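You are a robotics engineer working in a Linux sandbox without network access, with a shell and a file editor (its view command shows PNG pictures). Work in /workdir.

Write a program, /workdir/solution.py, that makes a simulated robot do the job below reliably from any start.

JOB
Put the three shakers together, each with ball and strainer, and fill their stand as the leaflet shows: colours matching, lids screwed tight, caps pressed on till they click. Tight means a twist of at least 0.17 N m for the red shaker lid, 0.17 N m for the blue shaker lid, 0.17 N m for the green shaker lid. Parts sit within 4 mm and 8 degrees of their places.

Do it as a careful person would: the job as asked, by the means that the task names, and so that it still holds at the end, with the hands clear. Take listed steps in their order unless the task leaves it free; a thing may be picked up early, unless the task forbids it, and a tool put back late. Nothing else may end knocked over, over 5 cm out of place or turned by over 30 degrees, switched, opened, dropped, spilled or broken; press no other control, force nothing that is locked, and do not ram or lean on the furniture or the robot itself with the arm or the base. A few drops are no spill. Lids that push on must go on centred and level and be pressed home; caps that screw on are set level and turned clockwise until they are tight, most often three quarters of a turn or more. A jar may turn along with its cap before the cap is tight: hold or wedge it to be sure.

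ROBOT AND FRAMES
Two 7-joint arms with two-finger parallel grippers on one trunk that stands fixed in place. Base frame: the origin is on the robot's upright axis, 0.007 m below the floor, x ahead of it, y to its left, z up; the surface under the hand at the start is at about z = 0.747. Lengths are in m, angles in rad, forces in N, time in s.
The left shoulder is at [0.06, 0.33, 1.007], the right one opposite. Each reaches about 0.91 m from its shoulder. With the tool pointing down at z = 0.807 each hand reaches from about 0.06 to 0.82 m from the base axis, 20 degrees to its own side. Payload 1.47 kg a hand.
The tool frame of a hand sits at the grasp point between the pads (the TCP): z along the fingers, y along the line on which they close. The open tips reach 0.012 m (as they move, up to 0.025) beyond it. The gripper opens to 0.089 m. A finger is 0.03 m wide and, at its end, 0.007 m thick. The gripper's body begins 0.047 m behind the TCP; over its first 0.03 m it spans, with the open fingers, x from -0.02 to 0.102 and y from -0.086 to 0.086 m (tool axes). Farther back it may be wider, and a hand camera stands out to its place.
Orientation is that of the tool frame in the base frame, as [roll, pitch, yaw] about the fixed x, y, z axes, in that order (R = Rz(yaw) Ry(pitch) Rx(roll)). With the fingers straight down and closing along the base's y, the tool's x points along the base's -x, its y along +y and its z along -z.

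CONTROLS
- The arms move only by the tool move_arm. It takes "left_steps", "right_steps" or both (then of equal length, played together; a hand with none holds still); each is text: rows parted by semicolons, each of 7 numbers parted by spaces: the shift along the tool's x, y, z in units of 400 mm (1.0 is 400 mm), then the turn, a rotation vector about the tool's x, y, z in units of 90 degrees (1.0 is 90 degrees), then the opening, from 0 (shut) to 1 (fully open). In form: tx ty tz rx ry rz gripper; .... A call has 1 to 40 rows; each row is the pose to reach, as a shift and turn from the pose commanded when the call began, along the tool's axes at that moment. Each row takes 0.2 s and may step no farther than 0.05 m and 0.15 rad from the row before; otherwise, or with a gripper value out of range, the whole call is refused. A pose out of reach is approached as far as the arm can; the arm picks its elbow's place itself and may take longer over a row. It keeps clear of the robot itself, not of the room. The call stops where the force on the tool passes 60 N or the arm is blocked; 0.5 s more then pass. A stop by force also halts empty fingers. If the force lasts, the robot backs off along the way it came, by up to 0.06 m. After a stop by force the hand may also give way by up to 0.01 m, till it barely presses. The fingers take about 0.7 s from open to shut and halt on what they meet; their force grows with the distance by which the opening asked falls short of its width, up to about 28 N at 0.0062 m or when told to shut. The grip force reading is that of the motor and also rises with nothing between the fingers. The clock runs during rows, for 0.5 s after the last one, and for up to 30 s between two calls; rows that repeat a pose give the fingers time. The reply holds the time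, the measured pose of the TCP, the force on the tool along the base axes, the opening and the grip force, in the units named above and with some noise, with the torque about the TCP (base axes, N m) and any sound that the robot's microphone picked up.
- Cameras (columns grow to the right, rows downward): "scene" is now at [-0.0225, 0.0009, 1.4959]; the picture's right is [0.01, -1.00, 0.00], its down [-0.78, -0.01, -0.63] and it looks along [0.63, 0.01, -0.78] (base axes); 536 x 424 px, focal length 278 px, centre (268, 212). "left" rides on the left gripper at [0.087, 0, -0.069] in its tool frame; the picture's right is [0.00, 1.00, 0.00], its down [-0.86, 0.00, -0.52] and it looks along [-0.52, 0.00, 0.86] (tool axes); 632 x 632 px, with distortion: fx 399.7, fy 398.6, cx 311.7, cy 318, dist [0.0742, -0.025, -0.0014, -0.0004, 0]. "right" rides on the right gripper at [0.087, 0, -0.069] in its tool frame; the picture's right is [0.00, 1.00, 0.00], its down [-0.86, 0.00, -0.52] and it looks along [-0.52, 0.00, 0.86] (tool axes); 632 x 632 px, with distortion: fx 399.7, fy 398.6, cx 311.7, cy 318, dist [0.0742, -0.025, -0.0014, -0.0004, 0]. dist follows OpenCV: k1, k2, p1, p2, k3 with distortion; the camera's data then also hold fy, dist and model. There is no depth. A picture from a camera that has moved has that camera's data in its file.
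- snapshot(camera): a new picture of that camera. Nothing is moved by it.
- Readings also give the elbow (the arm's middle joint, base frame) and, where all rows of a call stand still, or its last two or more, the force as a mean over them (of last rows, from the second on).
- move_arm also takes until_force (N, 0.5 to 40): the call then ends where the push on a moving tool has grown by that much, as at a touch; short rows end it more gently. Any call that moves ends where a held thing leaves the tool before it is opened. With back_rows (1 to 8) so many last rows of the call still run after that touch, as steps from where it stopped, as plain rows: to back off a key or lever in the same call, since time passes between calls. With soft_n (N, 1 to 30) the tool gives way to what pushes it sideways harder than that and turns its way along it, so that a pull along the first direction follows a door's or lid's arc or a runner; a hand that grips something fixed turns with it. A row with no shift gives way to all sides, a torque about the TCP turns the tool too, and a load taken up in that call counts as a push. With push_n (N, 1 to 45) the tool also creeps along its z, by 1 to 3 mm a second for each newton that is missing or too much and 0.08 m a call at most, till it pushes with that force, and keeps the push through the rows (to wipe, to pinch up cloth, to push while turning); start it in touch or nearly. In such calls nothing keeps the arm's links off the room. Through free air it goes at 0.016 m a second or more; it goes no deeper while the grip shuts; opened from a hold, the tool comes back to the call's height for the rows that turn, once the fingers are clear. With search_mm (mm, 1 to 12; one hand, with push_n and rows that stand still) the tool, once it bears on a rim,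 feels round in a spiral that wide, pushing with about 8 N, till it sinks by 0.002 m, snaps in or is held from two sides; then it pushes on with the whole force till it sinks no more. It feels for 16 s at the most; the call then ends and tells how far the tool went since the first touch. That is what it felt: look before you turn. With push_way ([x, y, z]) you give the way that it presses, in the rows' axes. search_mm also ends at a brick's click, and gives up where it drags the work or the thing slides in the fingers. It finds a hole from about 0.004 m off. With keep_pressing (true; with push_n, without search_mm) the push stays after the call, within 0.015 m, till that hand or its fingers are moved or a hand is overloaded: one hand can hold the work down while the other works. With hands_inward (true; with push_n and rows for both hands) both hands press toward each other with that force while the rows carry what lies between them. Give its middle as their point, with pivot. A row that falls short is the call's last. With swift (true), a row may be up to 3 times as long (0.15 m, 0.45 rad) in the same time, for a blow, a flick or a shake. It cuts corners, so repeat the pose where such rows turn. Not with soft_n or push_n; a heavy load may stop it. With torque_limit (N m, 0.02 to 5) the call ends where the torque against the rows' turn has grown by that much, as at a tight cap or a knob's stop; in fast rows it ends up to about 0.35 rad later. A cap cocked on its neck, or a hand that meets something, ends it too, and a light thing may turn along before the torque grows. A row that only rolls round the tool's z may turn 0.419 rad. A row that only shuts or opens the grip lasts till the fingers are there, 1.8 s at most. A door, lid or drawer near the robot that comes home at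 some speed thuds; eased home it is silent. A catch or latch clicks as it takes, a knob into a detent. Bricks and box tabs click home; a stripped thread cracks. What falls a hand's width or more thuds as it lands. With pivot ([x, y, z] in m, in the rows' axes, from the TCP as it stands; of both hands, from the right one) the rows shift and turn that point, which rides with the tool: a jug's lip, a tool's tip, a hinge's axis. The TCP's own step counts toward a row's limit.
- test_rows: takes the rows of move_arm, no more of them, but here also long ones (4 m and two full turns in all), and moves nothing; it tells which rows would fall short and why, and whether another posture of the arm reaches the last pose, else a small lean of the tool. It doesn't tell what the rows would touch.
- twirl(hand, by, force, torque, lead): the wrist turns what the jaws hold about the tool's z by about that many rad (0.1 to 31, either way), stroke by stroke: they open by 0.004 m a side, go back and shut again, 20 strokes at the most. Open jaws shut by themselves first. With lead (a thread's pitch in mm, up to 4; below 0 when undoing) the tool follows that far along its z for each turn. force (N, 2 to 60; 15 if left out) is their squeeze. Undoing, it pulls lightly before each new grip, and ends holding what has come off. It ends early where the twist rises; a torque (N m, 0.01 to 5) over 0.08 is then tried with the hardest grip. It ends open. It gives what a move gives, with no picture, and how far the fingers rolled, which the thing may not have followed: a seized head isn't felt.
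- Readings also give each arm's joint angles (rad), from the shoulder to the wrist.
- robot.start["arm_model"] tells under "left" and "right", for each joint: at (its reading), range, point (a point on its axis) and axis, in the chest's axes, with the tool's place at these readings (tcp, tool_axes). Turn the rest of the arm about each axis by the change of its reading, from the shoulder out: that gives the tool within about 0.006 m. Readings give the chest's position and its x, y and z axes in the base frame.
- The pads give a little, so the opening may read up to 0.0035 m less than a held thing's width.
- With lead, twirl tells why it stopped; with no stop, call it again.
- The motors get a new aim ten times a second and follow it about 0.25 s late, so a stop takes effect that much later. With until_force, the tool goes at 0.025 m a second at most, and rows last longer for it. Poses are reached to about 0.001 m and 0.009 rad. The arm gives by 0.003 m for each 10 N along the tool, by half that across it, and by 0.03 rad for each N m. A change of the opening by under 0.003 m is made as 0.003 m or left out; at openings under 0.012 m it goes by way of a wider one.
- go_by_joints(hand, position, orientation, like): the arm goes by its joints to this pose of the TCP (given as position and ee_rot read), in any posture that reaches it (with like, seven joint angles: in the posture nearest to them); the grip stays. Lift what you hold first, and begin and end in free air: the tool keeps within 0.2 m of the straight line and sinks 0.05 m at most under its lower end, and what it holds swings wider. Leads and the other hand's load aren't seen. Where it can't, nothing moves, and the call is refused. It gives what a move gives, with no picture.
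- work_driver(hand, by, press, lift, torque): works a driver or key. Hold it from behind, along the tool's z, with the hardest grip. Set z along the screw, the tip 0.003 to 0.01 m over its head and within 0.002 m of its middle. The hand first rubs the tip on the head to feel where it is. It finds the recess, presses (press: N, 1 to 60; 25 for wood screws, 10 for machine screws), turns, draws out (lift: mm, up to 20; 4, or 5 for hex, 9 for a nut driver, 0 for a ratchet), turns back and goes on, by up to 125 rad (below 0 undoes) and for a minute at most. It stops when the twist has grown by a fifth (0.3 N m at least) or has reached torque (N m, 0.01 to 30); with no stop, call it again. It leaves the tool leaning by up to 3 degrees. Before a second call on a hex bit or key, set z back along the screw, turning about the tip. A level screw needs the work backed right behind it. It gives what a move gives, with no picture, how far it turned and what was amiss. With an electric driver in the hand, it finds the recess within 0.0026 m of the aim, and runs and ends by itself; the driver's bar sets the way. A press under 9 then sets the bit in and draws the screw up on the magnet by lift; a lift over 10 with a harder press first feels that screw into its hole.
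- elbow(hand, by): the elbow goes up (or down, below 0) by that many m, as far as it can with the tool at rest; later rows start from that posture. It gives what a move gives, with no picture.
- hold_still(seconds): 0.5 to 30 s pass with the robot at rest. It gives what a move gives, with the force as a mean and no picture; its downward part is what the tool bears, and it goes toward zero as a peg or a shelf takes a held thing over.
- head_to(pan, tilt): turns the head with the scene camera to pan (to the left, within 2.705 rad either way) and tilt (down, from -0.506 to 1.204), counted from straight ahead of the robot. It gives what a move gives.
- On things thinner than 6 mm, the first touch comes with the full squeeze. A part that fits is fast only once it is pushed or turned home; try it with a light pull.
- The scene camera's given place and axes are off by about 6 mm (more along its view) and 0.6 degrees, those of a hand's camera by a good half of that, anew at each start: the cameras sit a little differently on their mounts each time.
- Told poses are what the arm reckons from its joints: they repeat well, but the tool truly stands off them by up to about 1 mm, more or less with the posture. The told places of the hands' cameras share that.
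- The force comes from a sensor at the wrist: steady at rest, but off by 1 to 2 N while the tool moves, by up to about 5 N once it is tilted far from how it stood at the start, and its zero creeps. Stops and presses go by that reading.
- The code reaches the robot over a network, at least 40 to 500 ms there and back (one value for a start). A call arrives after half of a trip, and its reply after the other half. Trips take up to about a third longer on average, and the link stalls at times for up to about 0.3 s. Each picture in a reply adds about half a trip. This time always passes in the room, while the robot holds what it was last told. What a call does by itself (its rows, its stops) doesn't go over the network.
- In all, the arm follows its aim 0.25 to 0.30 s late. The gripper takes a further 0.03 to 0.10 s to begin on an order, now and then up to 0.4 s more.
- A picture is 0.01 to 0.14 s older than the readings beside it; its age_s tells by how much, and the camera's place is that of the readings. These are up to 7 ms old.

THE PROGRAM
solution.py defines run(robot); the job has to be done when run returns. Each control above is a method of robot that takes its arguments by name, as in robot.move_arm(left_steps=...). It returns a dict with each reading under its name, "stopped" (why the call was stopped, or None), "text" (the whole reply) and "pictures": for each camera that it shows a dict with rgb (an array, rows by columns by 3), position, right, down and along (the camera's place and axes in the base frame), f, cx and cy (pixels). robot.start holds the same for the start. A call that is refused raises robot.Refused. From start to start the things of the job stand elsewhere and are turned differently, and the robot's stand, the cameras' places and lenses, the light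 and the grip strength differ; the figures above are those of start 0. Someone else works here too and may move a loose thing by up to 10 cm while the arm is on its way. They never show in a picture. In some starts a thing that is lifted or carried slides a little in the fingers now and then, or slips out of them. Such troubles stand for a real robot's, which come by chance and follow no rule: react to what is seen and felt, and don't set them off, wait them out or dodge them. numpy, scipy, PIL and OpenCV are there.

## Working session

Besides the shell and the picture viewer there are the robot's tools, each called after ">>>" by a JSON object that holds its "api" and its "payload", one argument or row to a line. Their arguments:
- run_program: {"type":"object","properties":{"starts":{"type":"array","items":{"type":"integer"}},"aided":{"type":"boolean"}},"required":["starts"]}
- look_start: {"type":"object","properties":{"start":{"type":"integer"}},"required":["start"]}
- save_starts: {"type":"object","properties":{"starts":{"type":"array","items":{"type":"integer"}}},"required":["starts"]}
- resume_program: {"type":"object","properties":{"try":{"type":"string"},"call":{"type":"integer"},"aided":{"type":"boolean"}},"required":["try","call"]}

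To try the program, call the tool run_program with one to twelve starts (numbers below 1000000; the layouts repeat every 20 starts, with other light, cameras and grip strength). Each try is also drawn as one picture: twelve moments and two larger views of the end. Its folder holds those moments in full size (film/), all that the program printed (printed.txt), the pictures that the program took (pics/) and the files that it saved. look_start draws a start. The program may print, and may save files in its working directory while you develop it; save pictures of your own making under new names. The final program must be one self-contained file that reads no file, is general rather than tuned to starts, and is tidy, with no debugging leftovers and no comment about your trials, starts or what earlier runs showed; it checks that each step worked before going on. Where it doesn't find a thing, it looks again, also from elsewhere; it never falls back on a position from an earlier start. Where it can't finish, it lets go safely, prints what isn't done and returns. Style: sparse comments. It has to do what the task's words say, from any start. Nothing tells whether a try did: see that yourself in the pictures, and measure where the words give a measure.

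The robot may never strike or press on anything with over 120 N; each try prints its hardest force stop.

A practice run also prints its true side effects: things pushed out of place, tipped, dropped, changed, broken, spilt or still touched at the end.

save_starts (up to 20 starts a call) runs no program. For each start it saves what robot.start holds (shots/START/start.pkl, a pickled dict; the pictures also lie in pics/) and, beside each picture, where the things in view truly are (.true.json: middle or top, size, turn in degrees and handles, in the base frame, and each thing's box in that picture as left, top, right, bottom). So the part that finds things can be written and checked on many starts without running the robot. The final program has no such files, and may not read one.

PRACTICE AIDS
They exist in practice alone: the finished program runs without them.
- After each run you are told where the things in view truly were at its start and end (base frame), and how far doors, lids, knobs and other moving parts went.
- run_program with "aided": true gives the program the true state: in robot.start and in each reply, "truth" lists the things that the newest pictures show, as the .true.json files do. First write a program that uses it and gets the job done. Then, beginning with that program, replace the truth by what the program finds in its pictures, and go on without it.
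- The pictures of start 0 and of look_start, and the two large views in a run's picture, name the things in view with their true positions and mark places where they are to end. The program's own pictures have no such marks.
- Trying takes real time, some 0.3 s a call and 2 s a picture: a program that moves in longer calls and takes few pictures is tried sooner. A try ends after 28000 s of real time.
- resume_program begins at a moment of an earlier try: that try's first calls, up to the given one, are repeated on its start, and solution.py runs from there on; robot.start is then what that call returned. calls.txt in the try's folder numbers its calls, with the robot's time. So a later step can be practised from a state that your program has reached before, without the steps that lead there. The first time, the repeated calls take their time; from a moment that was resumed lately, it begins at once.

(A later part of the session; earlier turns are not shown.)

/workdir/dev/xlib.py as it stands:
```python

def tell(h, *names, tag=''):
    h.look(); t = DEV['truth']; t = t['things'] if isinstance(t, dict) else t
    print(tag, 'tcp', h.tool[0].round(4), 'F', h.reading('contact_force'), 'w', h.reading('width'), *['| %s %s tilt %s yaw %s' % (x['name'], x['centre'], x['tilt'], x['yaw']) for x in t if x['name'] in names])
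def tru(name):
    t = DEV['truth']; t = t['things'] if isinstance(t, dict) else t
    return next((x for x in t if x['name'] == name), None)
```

>>> {"api": "run_program", "payload": {
  "starts": [100,101,102,103,108,116,117]
}}

```text
start 100: the program ran to its end; ended at 1354 s after 584 calls; force stops 0; side effects: none; picture: runs/043_start100/film.png
truly, at the start (base frame, m): shaker stand middle [0.689, 0.073, 0.763], turned -86.0 degrees; red shaker cup middle [0.552, 0.211, 0.825], turned -177.0 degrees; whisk ball middle [0.418, 0.065, 0.764], turned -177.0 degrees; strainer middle [0.722, 0.318, 0.758], turned -22.0 degrees; blue shaker cup middle [0.818, 0.325, 0.825], turned -105.0 degrees; strainer middle [0.532, 0.041, 0.758], turned 55.0 degrees; green shaker cup middle [0.473, 0.303, 0.825], turned 118.0 degrees; whisk ball middle [0.582, 0.312, 0.764], turned -44.0 degrees; strainer middle [0.435, -0.085, 0.758], turned 115.0 degrees; whey tub middle [0.444, -0.249, 0.789], turned 81.0 degrees; red shaker lid middle [0.713, -0.326, 0.768], turned -92.0 degrees; red spout cap middle [0.614, -0.29, 0.756], turned 102.0 degrees; blue shaker lid middle [0.618, -0.373, 0.768], turned -117.0 degrees; blue spout cap middle [0.593, -0.075, 0.756], turned 61.0 degrees; green shaker lid middle [0.686, -0.223, 0.768], turned -121.0 degrees; green spout cap middle [0.575, -0.201, 0.756], turned 104.0 degrees
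truly, at the end (base frame, m): shaker stand middle [0.689, 0.073, 0.763], turned -85.0 degrees; red shaker cup middle [0.68, 0.207, 0.833], turned 135.0 degrees; blue shaker cup middle [0.686, 0.117, 0.833], turned -135.0 degrees; green shaker cup middle [0.693, 0.028, 0.833], turned 64.0 degrees; whey tub middle [0.7, -0.062, 0.797], turned 103.0 degrees; red shaker lid middle [0.68, 0.207, 0.918], turned 43.0 degrees; red spout cap middle [0.68, 0.207, 0.934], turned 160.0 degrees; blue shaker lid middle [0.686, 0.117, 0.918], turned 112.0 degrees; blue spout cap middle [0.686, 0.117, 0.934], turned 80.0 degrees; green shaker lid middle [0.693, 0.028, 0.918], turned 30.0 degrees; green spout cap middle [0.693, 0.028, 0.934], turned 120.0 degrees; address label middle [0.493, 0.652, 0.822], turned -87.0 degrees; label feeder middle [0.519, 0.654, 0.785], turned -87.0 degrees
All three shakers and the tub are in the stand.

start 101: the program ran to its end; ended at 1410 s after 664 calls; force stops 0; side effects: none; picture: runs/043_start101/film.png
truly, at the start (base frame, m): shaker stand middle [0.68, 0.202, 0.763], turned -85.0 degrees; red shaker cup middle [0.838, 0.462, 0.825], turned -74.0 degrees; whisk ball middle [0.405, 0.518, 0.764], turned 106.0 degrees; strainer middle [0.531, 0.358, 0.758], turned -170.0 degrees; blue shaker cup middle [0.67, 0.507, 0.825], turned -139.0 degrees; whisk ball middle [0.546, 0.555, 0.764], turned 178.0 degrees; strainer middle [0.495, 0.15, 0.758], turned -171.0 degrees; green shaker cup middle [0.48, 0.501, 0.825], turned -80.0 degrees; whisk ball middle [0.451, 0.207, 0.764], turned -77.0 degrees; strainer middle [0.826, 0.287, 0.758], turned 30.0 degrees; whey tub middle [0.446, 0.296, 0.789], turned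 -158.0 degrees; red shaker lid middle [0.59, -0.159, 0.768], turned 178.0 degrees; red spout cap middle [0.486, -0.216, 0.756], turned -134.0 degrees; blue shaker lid middle [0.491, -0.082, 0.768], turned 165.0 degrees; blue spout cap middle [0.534, 0.007, 0.756], turned -23.0 degrees; green shaker lid middle [0.633, -0.068, 0.768], turned 9.0 degrees
truly, at the end (base frame, m): shaker stand middle [0.68, 0.202, 0.763], turned -85.0 degrees; red shaker cup middle [0.669, 0.337, 0.833], turned -98.0 degrees; blue shaker cup middle [0.678, 0.247, 0.833], turned 155.0 degrees; green shaker cup middle [0.684, 0.157, 0.833], turned -157.0 degrees; whey tub middle [0.693, 0.067, 0.797], turned 145.0 degrees; red shaker lid middle [0.669, 0.337, 0.918], turned 1.0 degrees; red spout cap middle [0.669, 0.337, 0.934], turned -73.0 degrees; blue shaker lid middle [0.678, 0.247, 0.918], turned -49.0 degrees; blue spout cap middle [0.678, 0.247, 0.934], turned 3.0 degrees; green shaker lid middle [0.684, 0.157, 0.918], turned -174.0 degrees; green spout cap middle [0.684, 0.157, 0.934], turned -21.0 degrees; cable sheave middle [0.551, -0.534, 0.756], turned -85.0 degrees
red shaker's lid: the tub is not where it was
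All three shakers and the tub are in the stand.

start 102: the program ran to its end; ended at 1227 s after 563 calls; force stops 0; side effects: none; picture: runs/043_start102/film.png
truly, at the start (base frame, m): shaker stand middle [0.703, 0.083, 0.764], turned -90.0 degrees; red shaker cup middle [0.522, 0.328, 0.826], turned -76.0 degrees; whisk ball middle [0.561, 0.257, 0.765], turned 176.0 degrees; strainer middle [0.701, 0.385, 0.759], turned 158.0 degrees; blue shaker cup middle [0.851, 0.171, 0.826], turned -158.0 degrees; whisk ball middle [0.509, 0.406, 0.765], turned 119.0 degrees; strainer middle [0.577, 0.008, 0.759], turned -115.0 degrees; green shaker cup middle [0.615, 0.331, 0.826], turned 16.0 degrees; whisk ball middle [0.829, 0.302, 0.765], turned 18.0 degrees; strainer middle [0.469, -0.048, 0.759], turned -99.0 degrees; whey tub middle [0.516, -0.28, 0.79], turned -105.0 degrees; red shaker lid middle [0.707, -0.282, 0.769], turned 35.0 degrees; red spout cap middle [0.437, -0.218, 0.757], turned -110.0 degrees; blue shaker lid middle [0.568, 0.119, 0.769], turned -10.0 degrees; blue spout cap middle [0.581, -0.156, 0.757], turned 36.0 degrees; green shaker lid middle [0.704, -0.171, 0.769], turned -153.0 degrees
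truly, at the end (base frame, m): shaker stand middle [0.703, 0.083, 0.764], turned -90.0 degrees; red shaker cup middle [0.702, 0.218, 0.834], turned -135.0 degrees; blue shaker cup middle [0.704, 0.128, 0.834], turned 174.0 degrees; green shaker cup middle [0.704, 0.039, 0.834], turned -56.0 degrees; whey tub middle [0.705, -0.052, 0.798], turned -76.0 degrees; red shaker lid middle [0.702, 0.218, 0.919], turned -159.0 degrees; red spout cap middle [0.702, 0.218, 0.935], turned -41.0 degrees; blue shaker lid middle [0.703, 0.128, 0.919], turned 97.0 degrees; blue spout cap middle [0.703, 0.128, 0.935], turned 74.0 degrees; green shaker lid middle [0.704, 0.039, 0.919], turned -6.0 degrees; green spout cap middle [0.704, 0.039, 0.935], turned -118.0 degrees; cable sheave middle [0.514, -0.64, 0.757], turned -90.0 degrees; address label middle [0.557, 0.705, 0.823], turned -90.0 degrees
All three shakers and the tub are in the stand.

start 103: the program ran to its end; ended at 1606 s after 680 calls; force stops 0; side effects: none; picture: runs/043_start103/film.png
truly, at the start (base frame, m): shaker stand middle [0.686, -0.045, 0.75], turned -87.0 degrees; red shaker cup middle [0.84, 0.342, 0.812], turned -95.0 degrees; whisk ball middle [0.522, 0.288, 0.751], turned 88.0 degrees; strainer middle [0.585, -0.078, 0.745], turned -53.0 degrees; blue shaker cup middle [0.663, 0.353, 0.812], turned 108.0 degrees; whisk ball middle [0.461, 0.099, 0.751], turned 93.0 degrees; strainer middle [0.553, 0.221, 0.745], turned -178.0 degrees; green shaker cup middle [0.641, 0.226, 0.812], turned -70.0 degrees; whisk ball middle [0.404, 0.157, 0.751], turned 144.0 degrees; strainer middle [0.565, 0.133, 0.745], turned 158.0 degrees; whey tub middle [0.555, 0.041,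 0.776], turned -130.0 degrees; red shaker lid middle [0.692, -0.409, 0.755], turned 31.0 degrees; red spout cap middle [0.523, -0.113, 0.743], turned 29.0 degrees; blue shaker lid middle [0.583, -0.326, 0.755], turned 36.0 degrees; blue spout cap middle [0.524, -0.402, 0.743], turned 1.0 degrees; green shaker lid middle [0.571, -0.227, 0.755], turned 177.0 degrees
truly, at the end (base frame, m): shaker stand middle [0.686, -0.045, 0.75], turned -87.0 degrees; red shaker cup middle [0.68, 0.089, 0.82], turned -135.0 degrees; blue shaker cup middle [0.684, -0.001, 0.82], turned 41.0 degrees; strainer middle [0.68, 0.09, 0.895], turned 151.0 degrees; green shaker cup middle [0.689, -0.091, 0.82], turned -132.0 degrees; strainer middle [0.685, -0.001, 0.895], turned 174.0 degrees; whey tub middle [0.555, 0.041, 0.776], turned -130.0 degrees; red shaker lid middle [0.68, 0.089, 0.905], turned -123.0 degrees; red spout cap middle [0.185, 0.096, 0.059], turned -39.0 degrees; blue shaker lid middle [0.684, -0.001, 0.905], turned -59.0 degrees; blue spout cap middle [0.524, -0.402, 0.743], turned 1.0 degrees; green shaker lid middle [0.689, -0.091, 0.905], turned 25.0 degrees; green spout cap middle [0.51, -0.464, 0.743], turned 133.0 degrees; address label middle [0.491, 0.567, 0.809], turned -86.0 degrees; label feeder middle [0.517, 0.569, 0.772], turned -86.0 degrees; red tape gun middle [0.403, 0.72, 0.763], turned 6.0 degrees
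red shaker's cap: the red cap slipped out of the fingers
red cap upright: the red cap is not where it was
red cap upright: the red cap is not where it was
the red cap is not to be seen; looking again
the red cap is not to be seen; looking again
the red cap is not to be seen; looking again
Stopped because not every part could be found. Not done: red cap upright, red shaker's cap, red cap clicked, blue shaker's cap, blue cap clicked, green shaker's cap, green cap clicked, tub in the stand.

start 108: the program ran to its end; ended at 1269 s after 597 calls; force stops 0; side effects: none; picture: runs/043_start108/film.png
truly, at the start (base frame, m): shaker stand middle [0.627, -0.135, 0.766], turned -96.0 degrees; red shaker cup middle [0.512, -0.022, 0.827], turned 96.0 degrees; whisk ball middle [0.818, 0.129, 0.767], turned -167.0 degrees; strainer middle [0.516, 0.073, 0.76], turned -83.0 degrees; blue shaker cup middle [0.512, 0.163, 0.827], turned -148.0 degrees; whisk ball middle [0.426, 0.074, 0.767], turned 25.0 degrees; strainer middle [0.385, -0.128, 0.76], turned -50.0 degrees; green shaker cup middle [0.59, 0.246, 0.827], turned -176.0 degrees; whisk ball middle [0.763, 0.053, 0.767], turned -62.0 degrees; strainer middle [0.406, -0.232, 0.76], turned 63.0 degrees; whey tub middle [0.505, -0.102, 0.792], turned 78.0 degrees; red shaker lid middle [0.457, -0.537, 0.771], turned 4.0 degrees; red spout cap middle [0.568, -0.478, 0.759], turned 39.0 degrees; blue shaker lid middle [0.495, -0.362, 0.771], turned -24.0 degrees; blue spout cap middle [0.32, -0.345, 0.759], turned 156.0 degrees; green shaker lid middle [0.602, -0.395, 0.771], turned 96.0 degrees
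truly, at the end (base frame, m): shaker stand middle [0.627, -0.135, 0.766], turned -96.0 degrees; red shaker cup middle [0.641, -0.001, 0.835], turned 84.0 degrees; blue shaker cup middle [0.632, -0.09, 0.835], turned 172.0 degrees; green shaker cup middle [0.623, -0.179, 0.835], turned 169.0 degrees; whey tub middle [0.614, -0.269, 0.8], turned 57.0 degrees; red shaker lid middle [0.641, -0.001, 0.921], turned -123.0 degrees; red spout cap middle [0.641, -0.001, 0.937], turned 85.0 degrees; blue shaker lid middle [0.632, -0.09, 0.921], turned -151.0 degrees; blue spout cap middle [0.632, -0.09, 0.937], turned -177.0 degrees; green shaker lid middle [0.623, -0.179, 0.921], turned -78.0 degrees; green spout cap middle [0.623, -0.179, 0.937], turned -123.0 degrees; address label middle [0.523, 0.525, 0.825], turned -95.0 degrees; label feeder middle [0.549, 0.523, 0.787], turned -95.0 degrees; red tape gun middle [0.462, 0.691, 0.779], turned -3.0 degrees
All three shakers and the tub are in the stand.

start 116: the program ran to its end; ended at 1398 s after 581 calls; force stops 0; side effects: none; picture: runs/043_start116/film.png
truly, at the start (base frame, m): shaker stand middle [0.693, 0.035, 0.763], turned -87.0 degrees; red shaker cup middle [0.455, 0.335, 0.825], turned 16.0 degrees; whisk ball middle [0.596, 0.161, 0.765], turned -3.0 degrees; strainer middle [0.508, 0.2, 0.758], turned -178.0 degrees; blue shaker cup middle [0.672, 0.421, 0.825], turned 68.0 degrees; whisk ball middle [0.729, 0.317, 0.765], turned 1.0 degrees; strainer middle [0.482, -0.06, 0.758], turned 28.0 degrees; green shaker cup middle [0.898, 0.223, 0.825], turned 143.0 degrees; whisk ball middle [0.445, 0.19, 0.765], turned 99.0 degrees; strainer middle [0.641, -0.203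, 0.758], turned -61.0 degrees; whey tub middle [0.544, -0.346, 0.789], turned -160.0 degrees; red shaker lid middle [0.538, -0.242, 0.768], turned 0.0 degrees; red spout cap middle [0.507, -0.149, 0.757], turned 82.0 degrees; blue shaker lid middle [0.51, 0.027, 0.768], turned 155.0 degrees; blue spout cap middle [0.448, -0.197, 0.757], turned -40.0 degrees; green shaker lid middle [0.639, -0.309, 0.768], turned 55.0 degrees
truly, at the end (base frame, m): shaker stand middle [0.693, 0.035, 0.763], turned -87.0 degrees; red shaker cup middle [0.686, 0.169, 0.833], turned -54.0 degrees; blue shaker cup middle [0.691, 0.08, 0.833], turned -6.0 degrees; green shaker cup middle [0.696, -0.009, 0.833], turned 122.0 degrees; whey tub middle [0.701, -0.1, 0.797], turned -127.0 degrees; red shaker lid middle [0.686, 0.169, 0.919], turned 123.0 degrees; red spout cap middle [0.686, 0.169, 0.935], turned 127.0 degrees; blue shaker lid middle [0.691, 0.08, 0.919], turned -59.0 degrees; blue spout cap middle [0.691, 0.08, 0.935], turned -26.0 degrees; green shaker lid middle [0.696, -0.009, 0.918], turned -65.0 degrees; green spout cap middle [0.696, -0.009, 0.935], turned 37.0 degrees; address label middle [0.514, 0.653, 0.823], turned -87.0 degrees; label feeder middle [0.54, 0.655, 0.785], turned -87.0 degrees
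All three shakers and the tub are in the stand.

start 117: the program ran to its end; ended at 1330 s after 608 calls; force stops 0; side effects: none; picture: runs/043_start117/film.png
truly, at the start (base frame, m): shaker stand middle [0.727, 0.075, 0.752], turned -87.0 degrees; red shaker cup middle [0.728, 0.334, 0.814], turned -2.0 degrees; whisk ball middle [0.614, 0.267, 0.753], turned 14.0 degrees; strainer middle [0.582, 0.192, 0.747], turned -106.0 degrees; blue shaker cup middle [0.93, 0.192, 0.814], turned 14.0 degrees; whisk ball middle [0.567, 0.375, 0.753], turned 137.0 degrees; strainer middle [0.494, -0.075, 0.747], turned 121.0 degrees; green shaker cup middle [0.647, 0.371, 0.814], turned -53.0 degrees; whisk ball middle [0.479, 0.269, 0.753], turned -118.0 degrees; strainer middle [0.471, 0.15, 0.747], turned 122.0 degrees; whey tub middle [0.543, -0.161, 0.778], turned -122.0 degrees; red shaker lid middle [0.68, -0.316, 0.757], turned 39.0 degrees; red spout cap middle [0.564, -0.279, 0.745], turned -102.0 degrees; blue shaker lid middle [0.577, 0.044, 0.757], turned 164.0 degrees; blue spout cap middle [0.477, -0.251, 0.745], turned 149.0 degrees; green shaker lid middle [0.576, -0.065, 0.757], turned -14.0 degrees
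truly, at the end (base frame, m): shaker stand middle [0.728, 0.075, 0.752], turned -87.0 degrees; red shaker cup middle [0.721, 0.209, 0.822], turned -58.0 degrees; blue shaker cup middle [0.725, 0.119, 0.822], turned -10.0 degrees; green shaker cup middle [0.73, 0.029, 0.822], turned -152.0 degrees; whey tub middle [0.735, -0.06, 0.786], turned -108.0 degrees; red shaker lid middle [0.721, 0.209, 0.907], turned -121.0 degrees; red spout cap middle [0.721, 0.209, 0.923], turned -45.0 degrees; blue shaker lid middle [0.725, 0.119, 0.907], turned -110.0 degrees; blue spout cap middle [0.725, 0.119, 0.923], turned -166.0 degrees; green shaker lid middle [0.73, 0.029, 0.907], turned 71.0 degrees; green spout cap middle [0.73, 0.029, 0.924], turned 100.0 degrees; cable sheave middle [0.532, -0.632, 0.745], turned -90.0 degrees
All three shakers and the tub are in the stand.
```

```bash
cd /workdir && ls && cat dev/an.sh && ls -d */043* 043* 2>/dev/null | head; dev/an.sh 043 | cut -c1-220 | head -100
```

```text
build.sh
data
dev
pics
runs
shots
solution.py
src
start0
python3 /workdir/dev/an.py $1
runs/043_start100
runs/043_start101
runs/043_start102
runs/043_start103
runs/043_start108
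runs/043_start116
runs/043_start117
== 043_start100
cpu 32
== 043_start101
tub [0.446 0.296] -> tub [0.58 0.18] left t0.0 y-0.1 -0.9 
    #211 seen tub d(-0.0 -0.6 0.0) lean0.0 q0.01
    >> #211 red shaker's lid: the tub is not where it was
    #259 stock tub d(0.4 4.2 -0.2) q0.02
blue shaker [0.46 0.044] -> stand [0.676 0.247] left t0.0 y-0.6 -0.7 
    set above 24.1 |#427 917s
cpu 47
== 043_start102
cpu 34
== 043_start103
red cap [ 0.523 -0.113] -> red shaker [0.68 0.09] left t0.4 y-0.8 -0.4 
    ! #439 ['heard: thud', 'stopped in row 8 (left hand): the held thing left the tool; the commanded pose is now the measured one']
    >> #439 red shaker's cap: the red cap slipped out of the fingers
    ! #440 ['heard: thud']
stand up red cap [0.374 0.7 0.748] lean 1.54 left t-0.25 y0.0 
    #490 seen red cap d(-4.7 0.1 -0.0) lean88.3 q0.20
    >> #490 red cap upright: the red cap is not where it was
    #540 seen red cap d(0.8 0.7 -0.0) lean88.3 q0.18
    >> #540 red cap upright: the red cap is not where it was
    >> #588 the red cap is not to be seen; looking again
    >> #634 the red cap is not to be seen; looking again
    >> #680 the red cap is not to be seen; looking again
    >> #680 Stopped because not every part could be found. Not done: red cap upright, red shaker's cap, red cap clicked, blue shaker's cap, blue cap click
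cpu 96
== 043_start108
strainer [ 0.407 -0.232] -> green cup [ 0.623 -0.179] right t0.0 y0.3 0.3 
    set above 12.6 |#201 409s
green lid [ 0.602 -0.395] -> green cup [0.501 0.02 ] right t0.0 y0.7 0.7 
    set above 7.0 |#390 831s
    set above 5.1 |#396 843s
    set above 5.7 |#402 854s
cpu 32
== 043_start116
cpu 35
== 043_start117
blue cup [0.93 0.191] -> stand [0.725 0.118] left t1.0 y-0.2 -0.3 
    ! arm room 0.059 [ 0.199  1.141 -0.061  0.885  0.168  0.117 -0.115] |#54 142s
green cup [0.647 0.37 ] -> stand [0.73 0.029] left t0.4 y0.1 -0.8 
    set above 22.6 |#98 220s
red lid [ 0.68 -0.317] -> red cup [0.48 0. ] right t0.0 y0.0 0.7 
    #242 seen red loose shaker d(-0.7 -0.6 -1.4) lean0.0 q0.43
cpu 34
```

```bash
cd /workdir; cat build.sh; wc -l src/*.py
```

```text
#!/bin/bash
# ./build.sh dev|final|x FILE
cd /workdir
if [ "$1" = final ]; then cat src/*.py | grep -v '#DEV' > solution.py; elif [ "$1" = x ]; then cat src/*.py dev/devlog.py dev/xlib.py $2 > solution.py; else cat src/*.py dev/devlog.py > solution.py; fi
python3 -B -c "import solution" && wc -l solution.py
  291 src/a_model.py
  409 src/b_vision.py
  288 src/c_motion.py
  137 src/d_table.py
  530 src/e_job.py
 1655 total
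```

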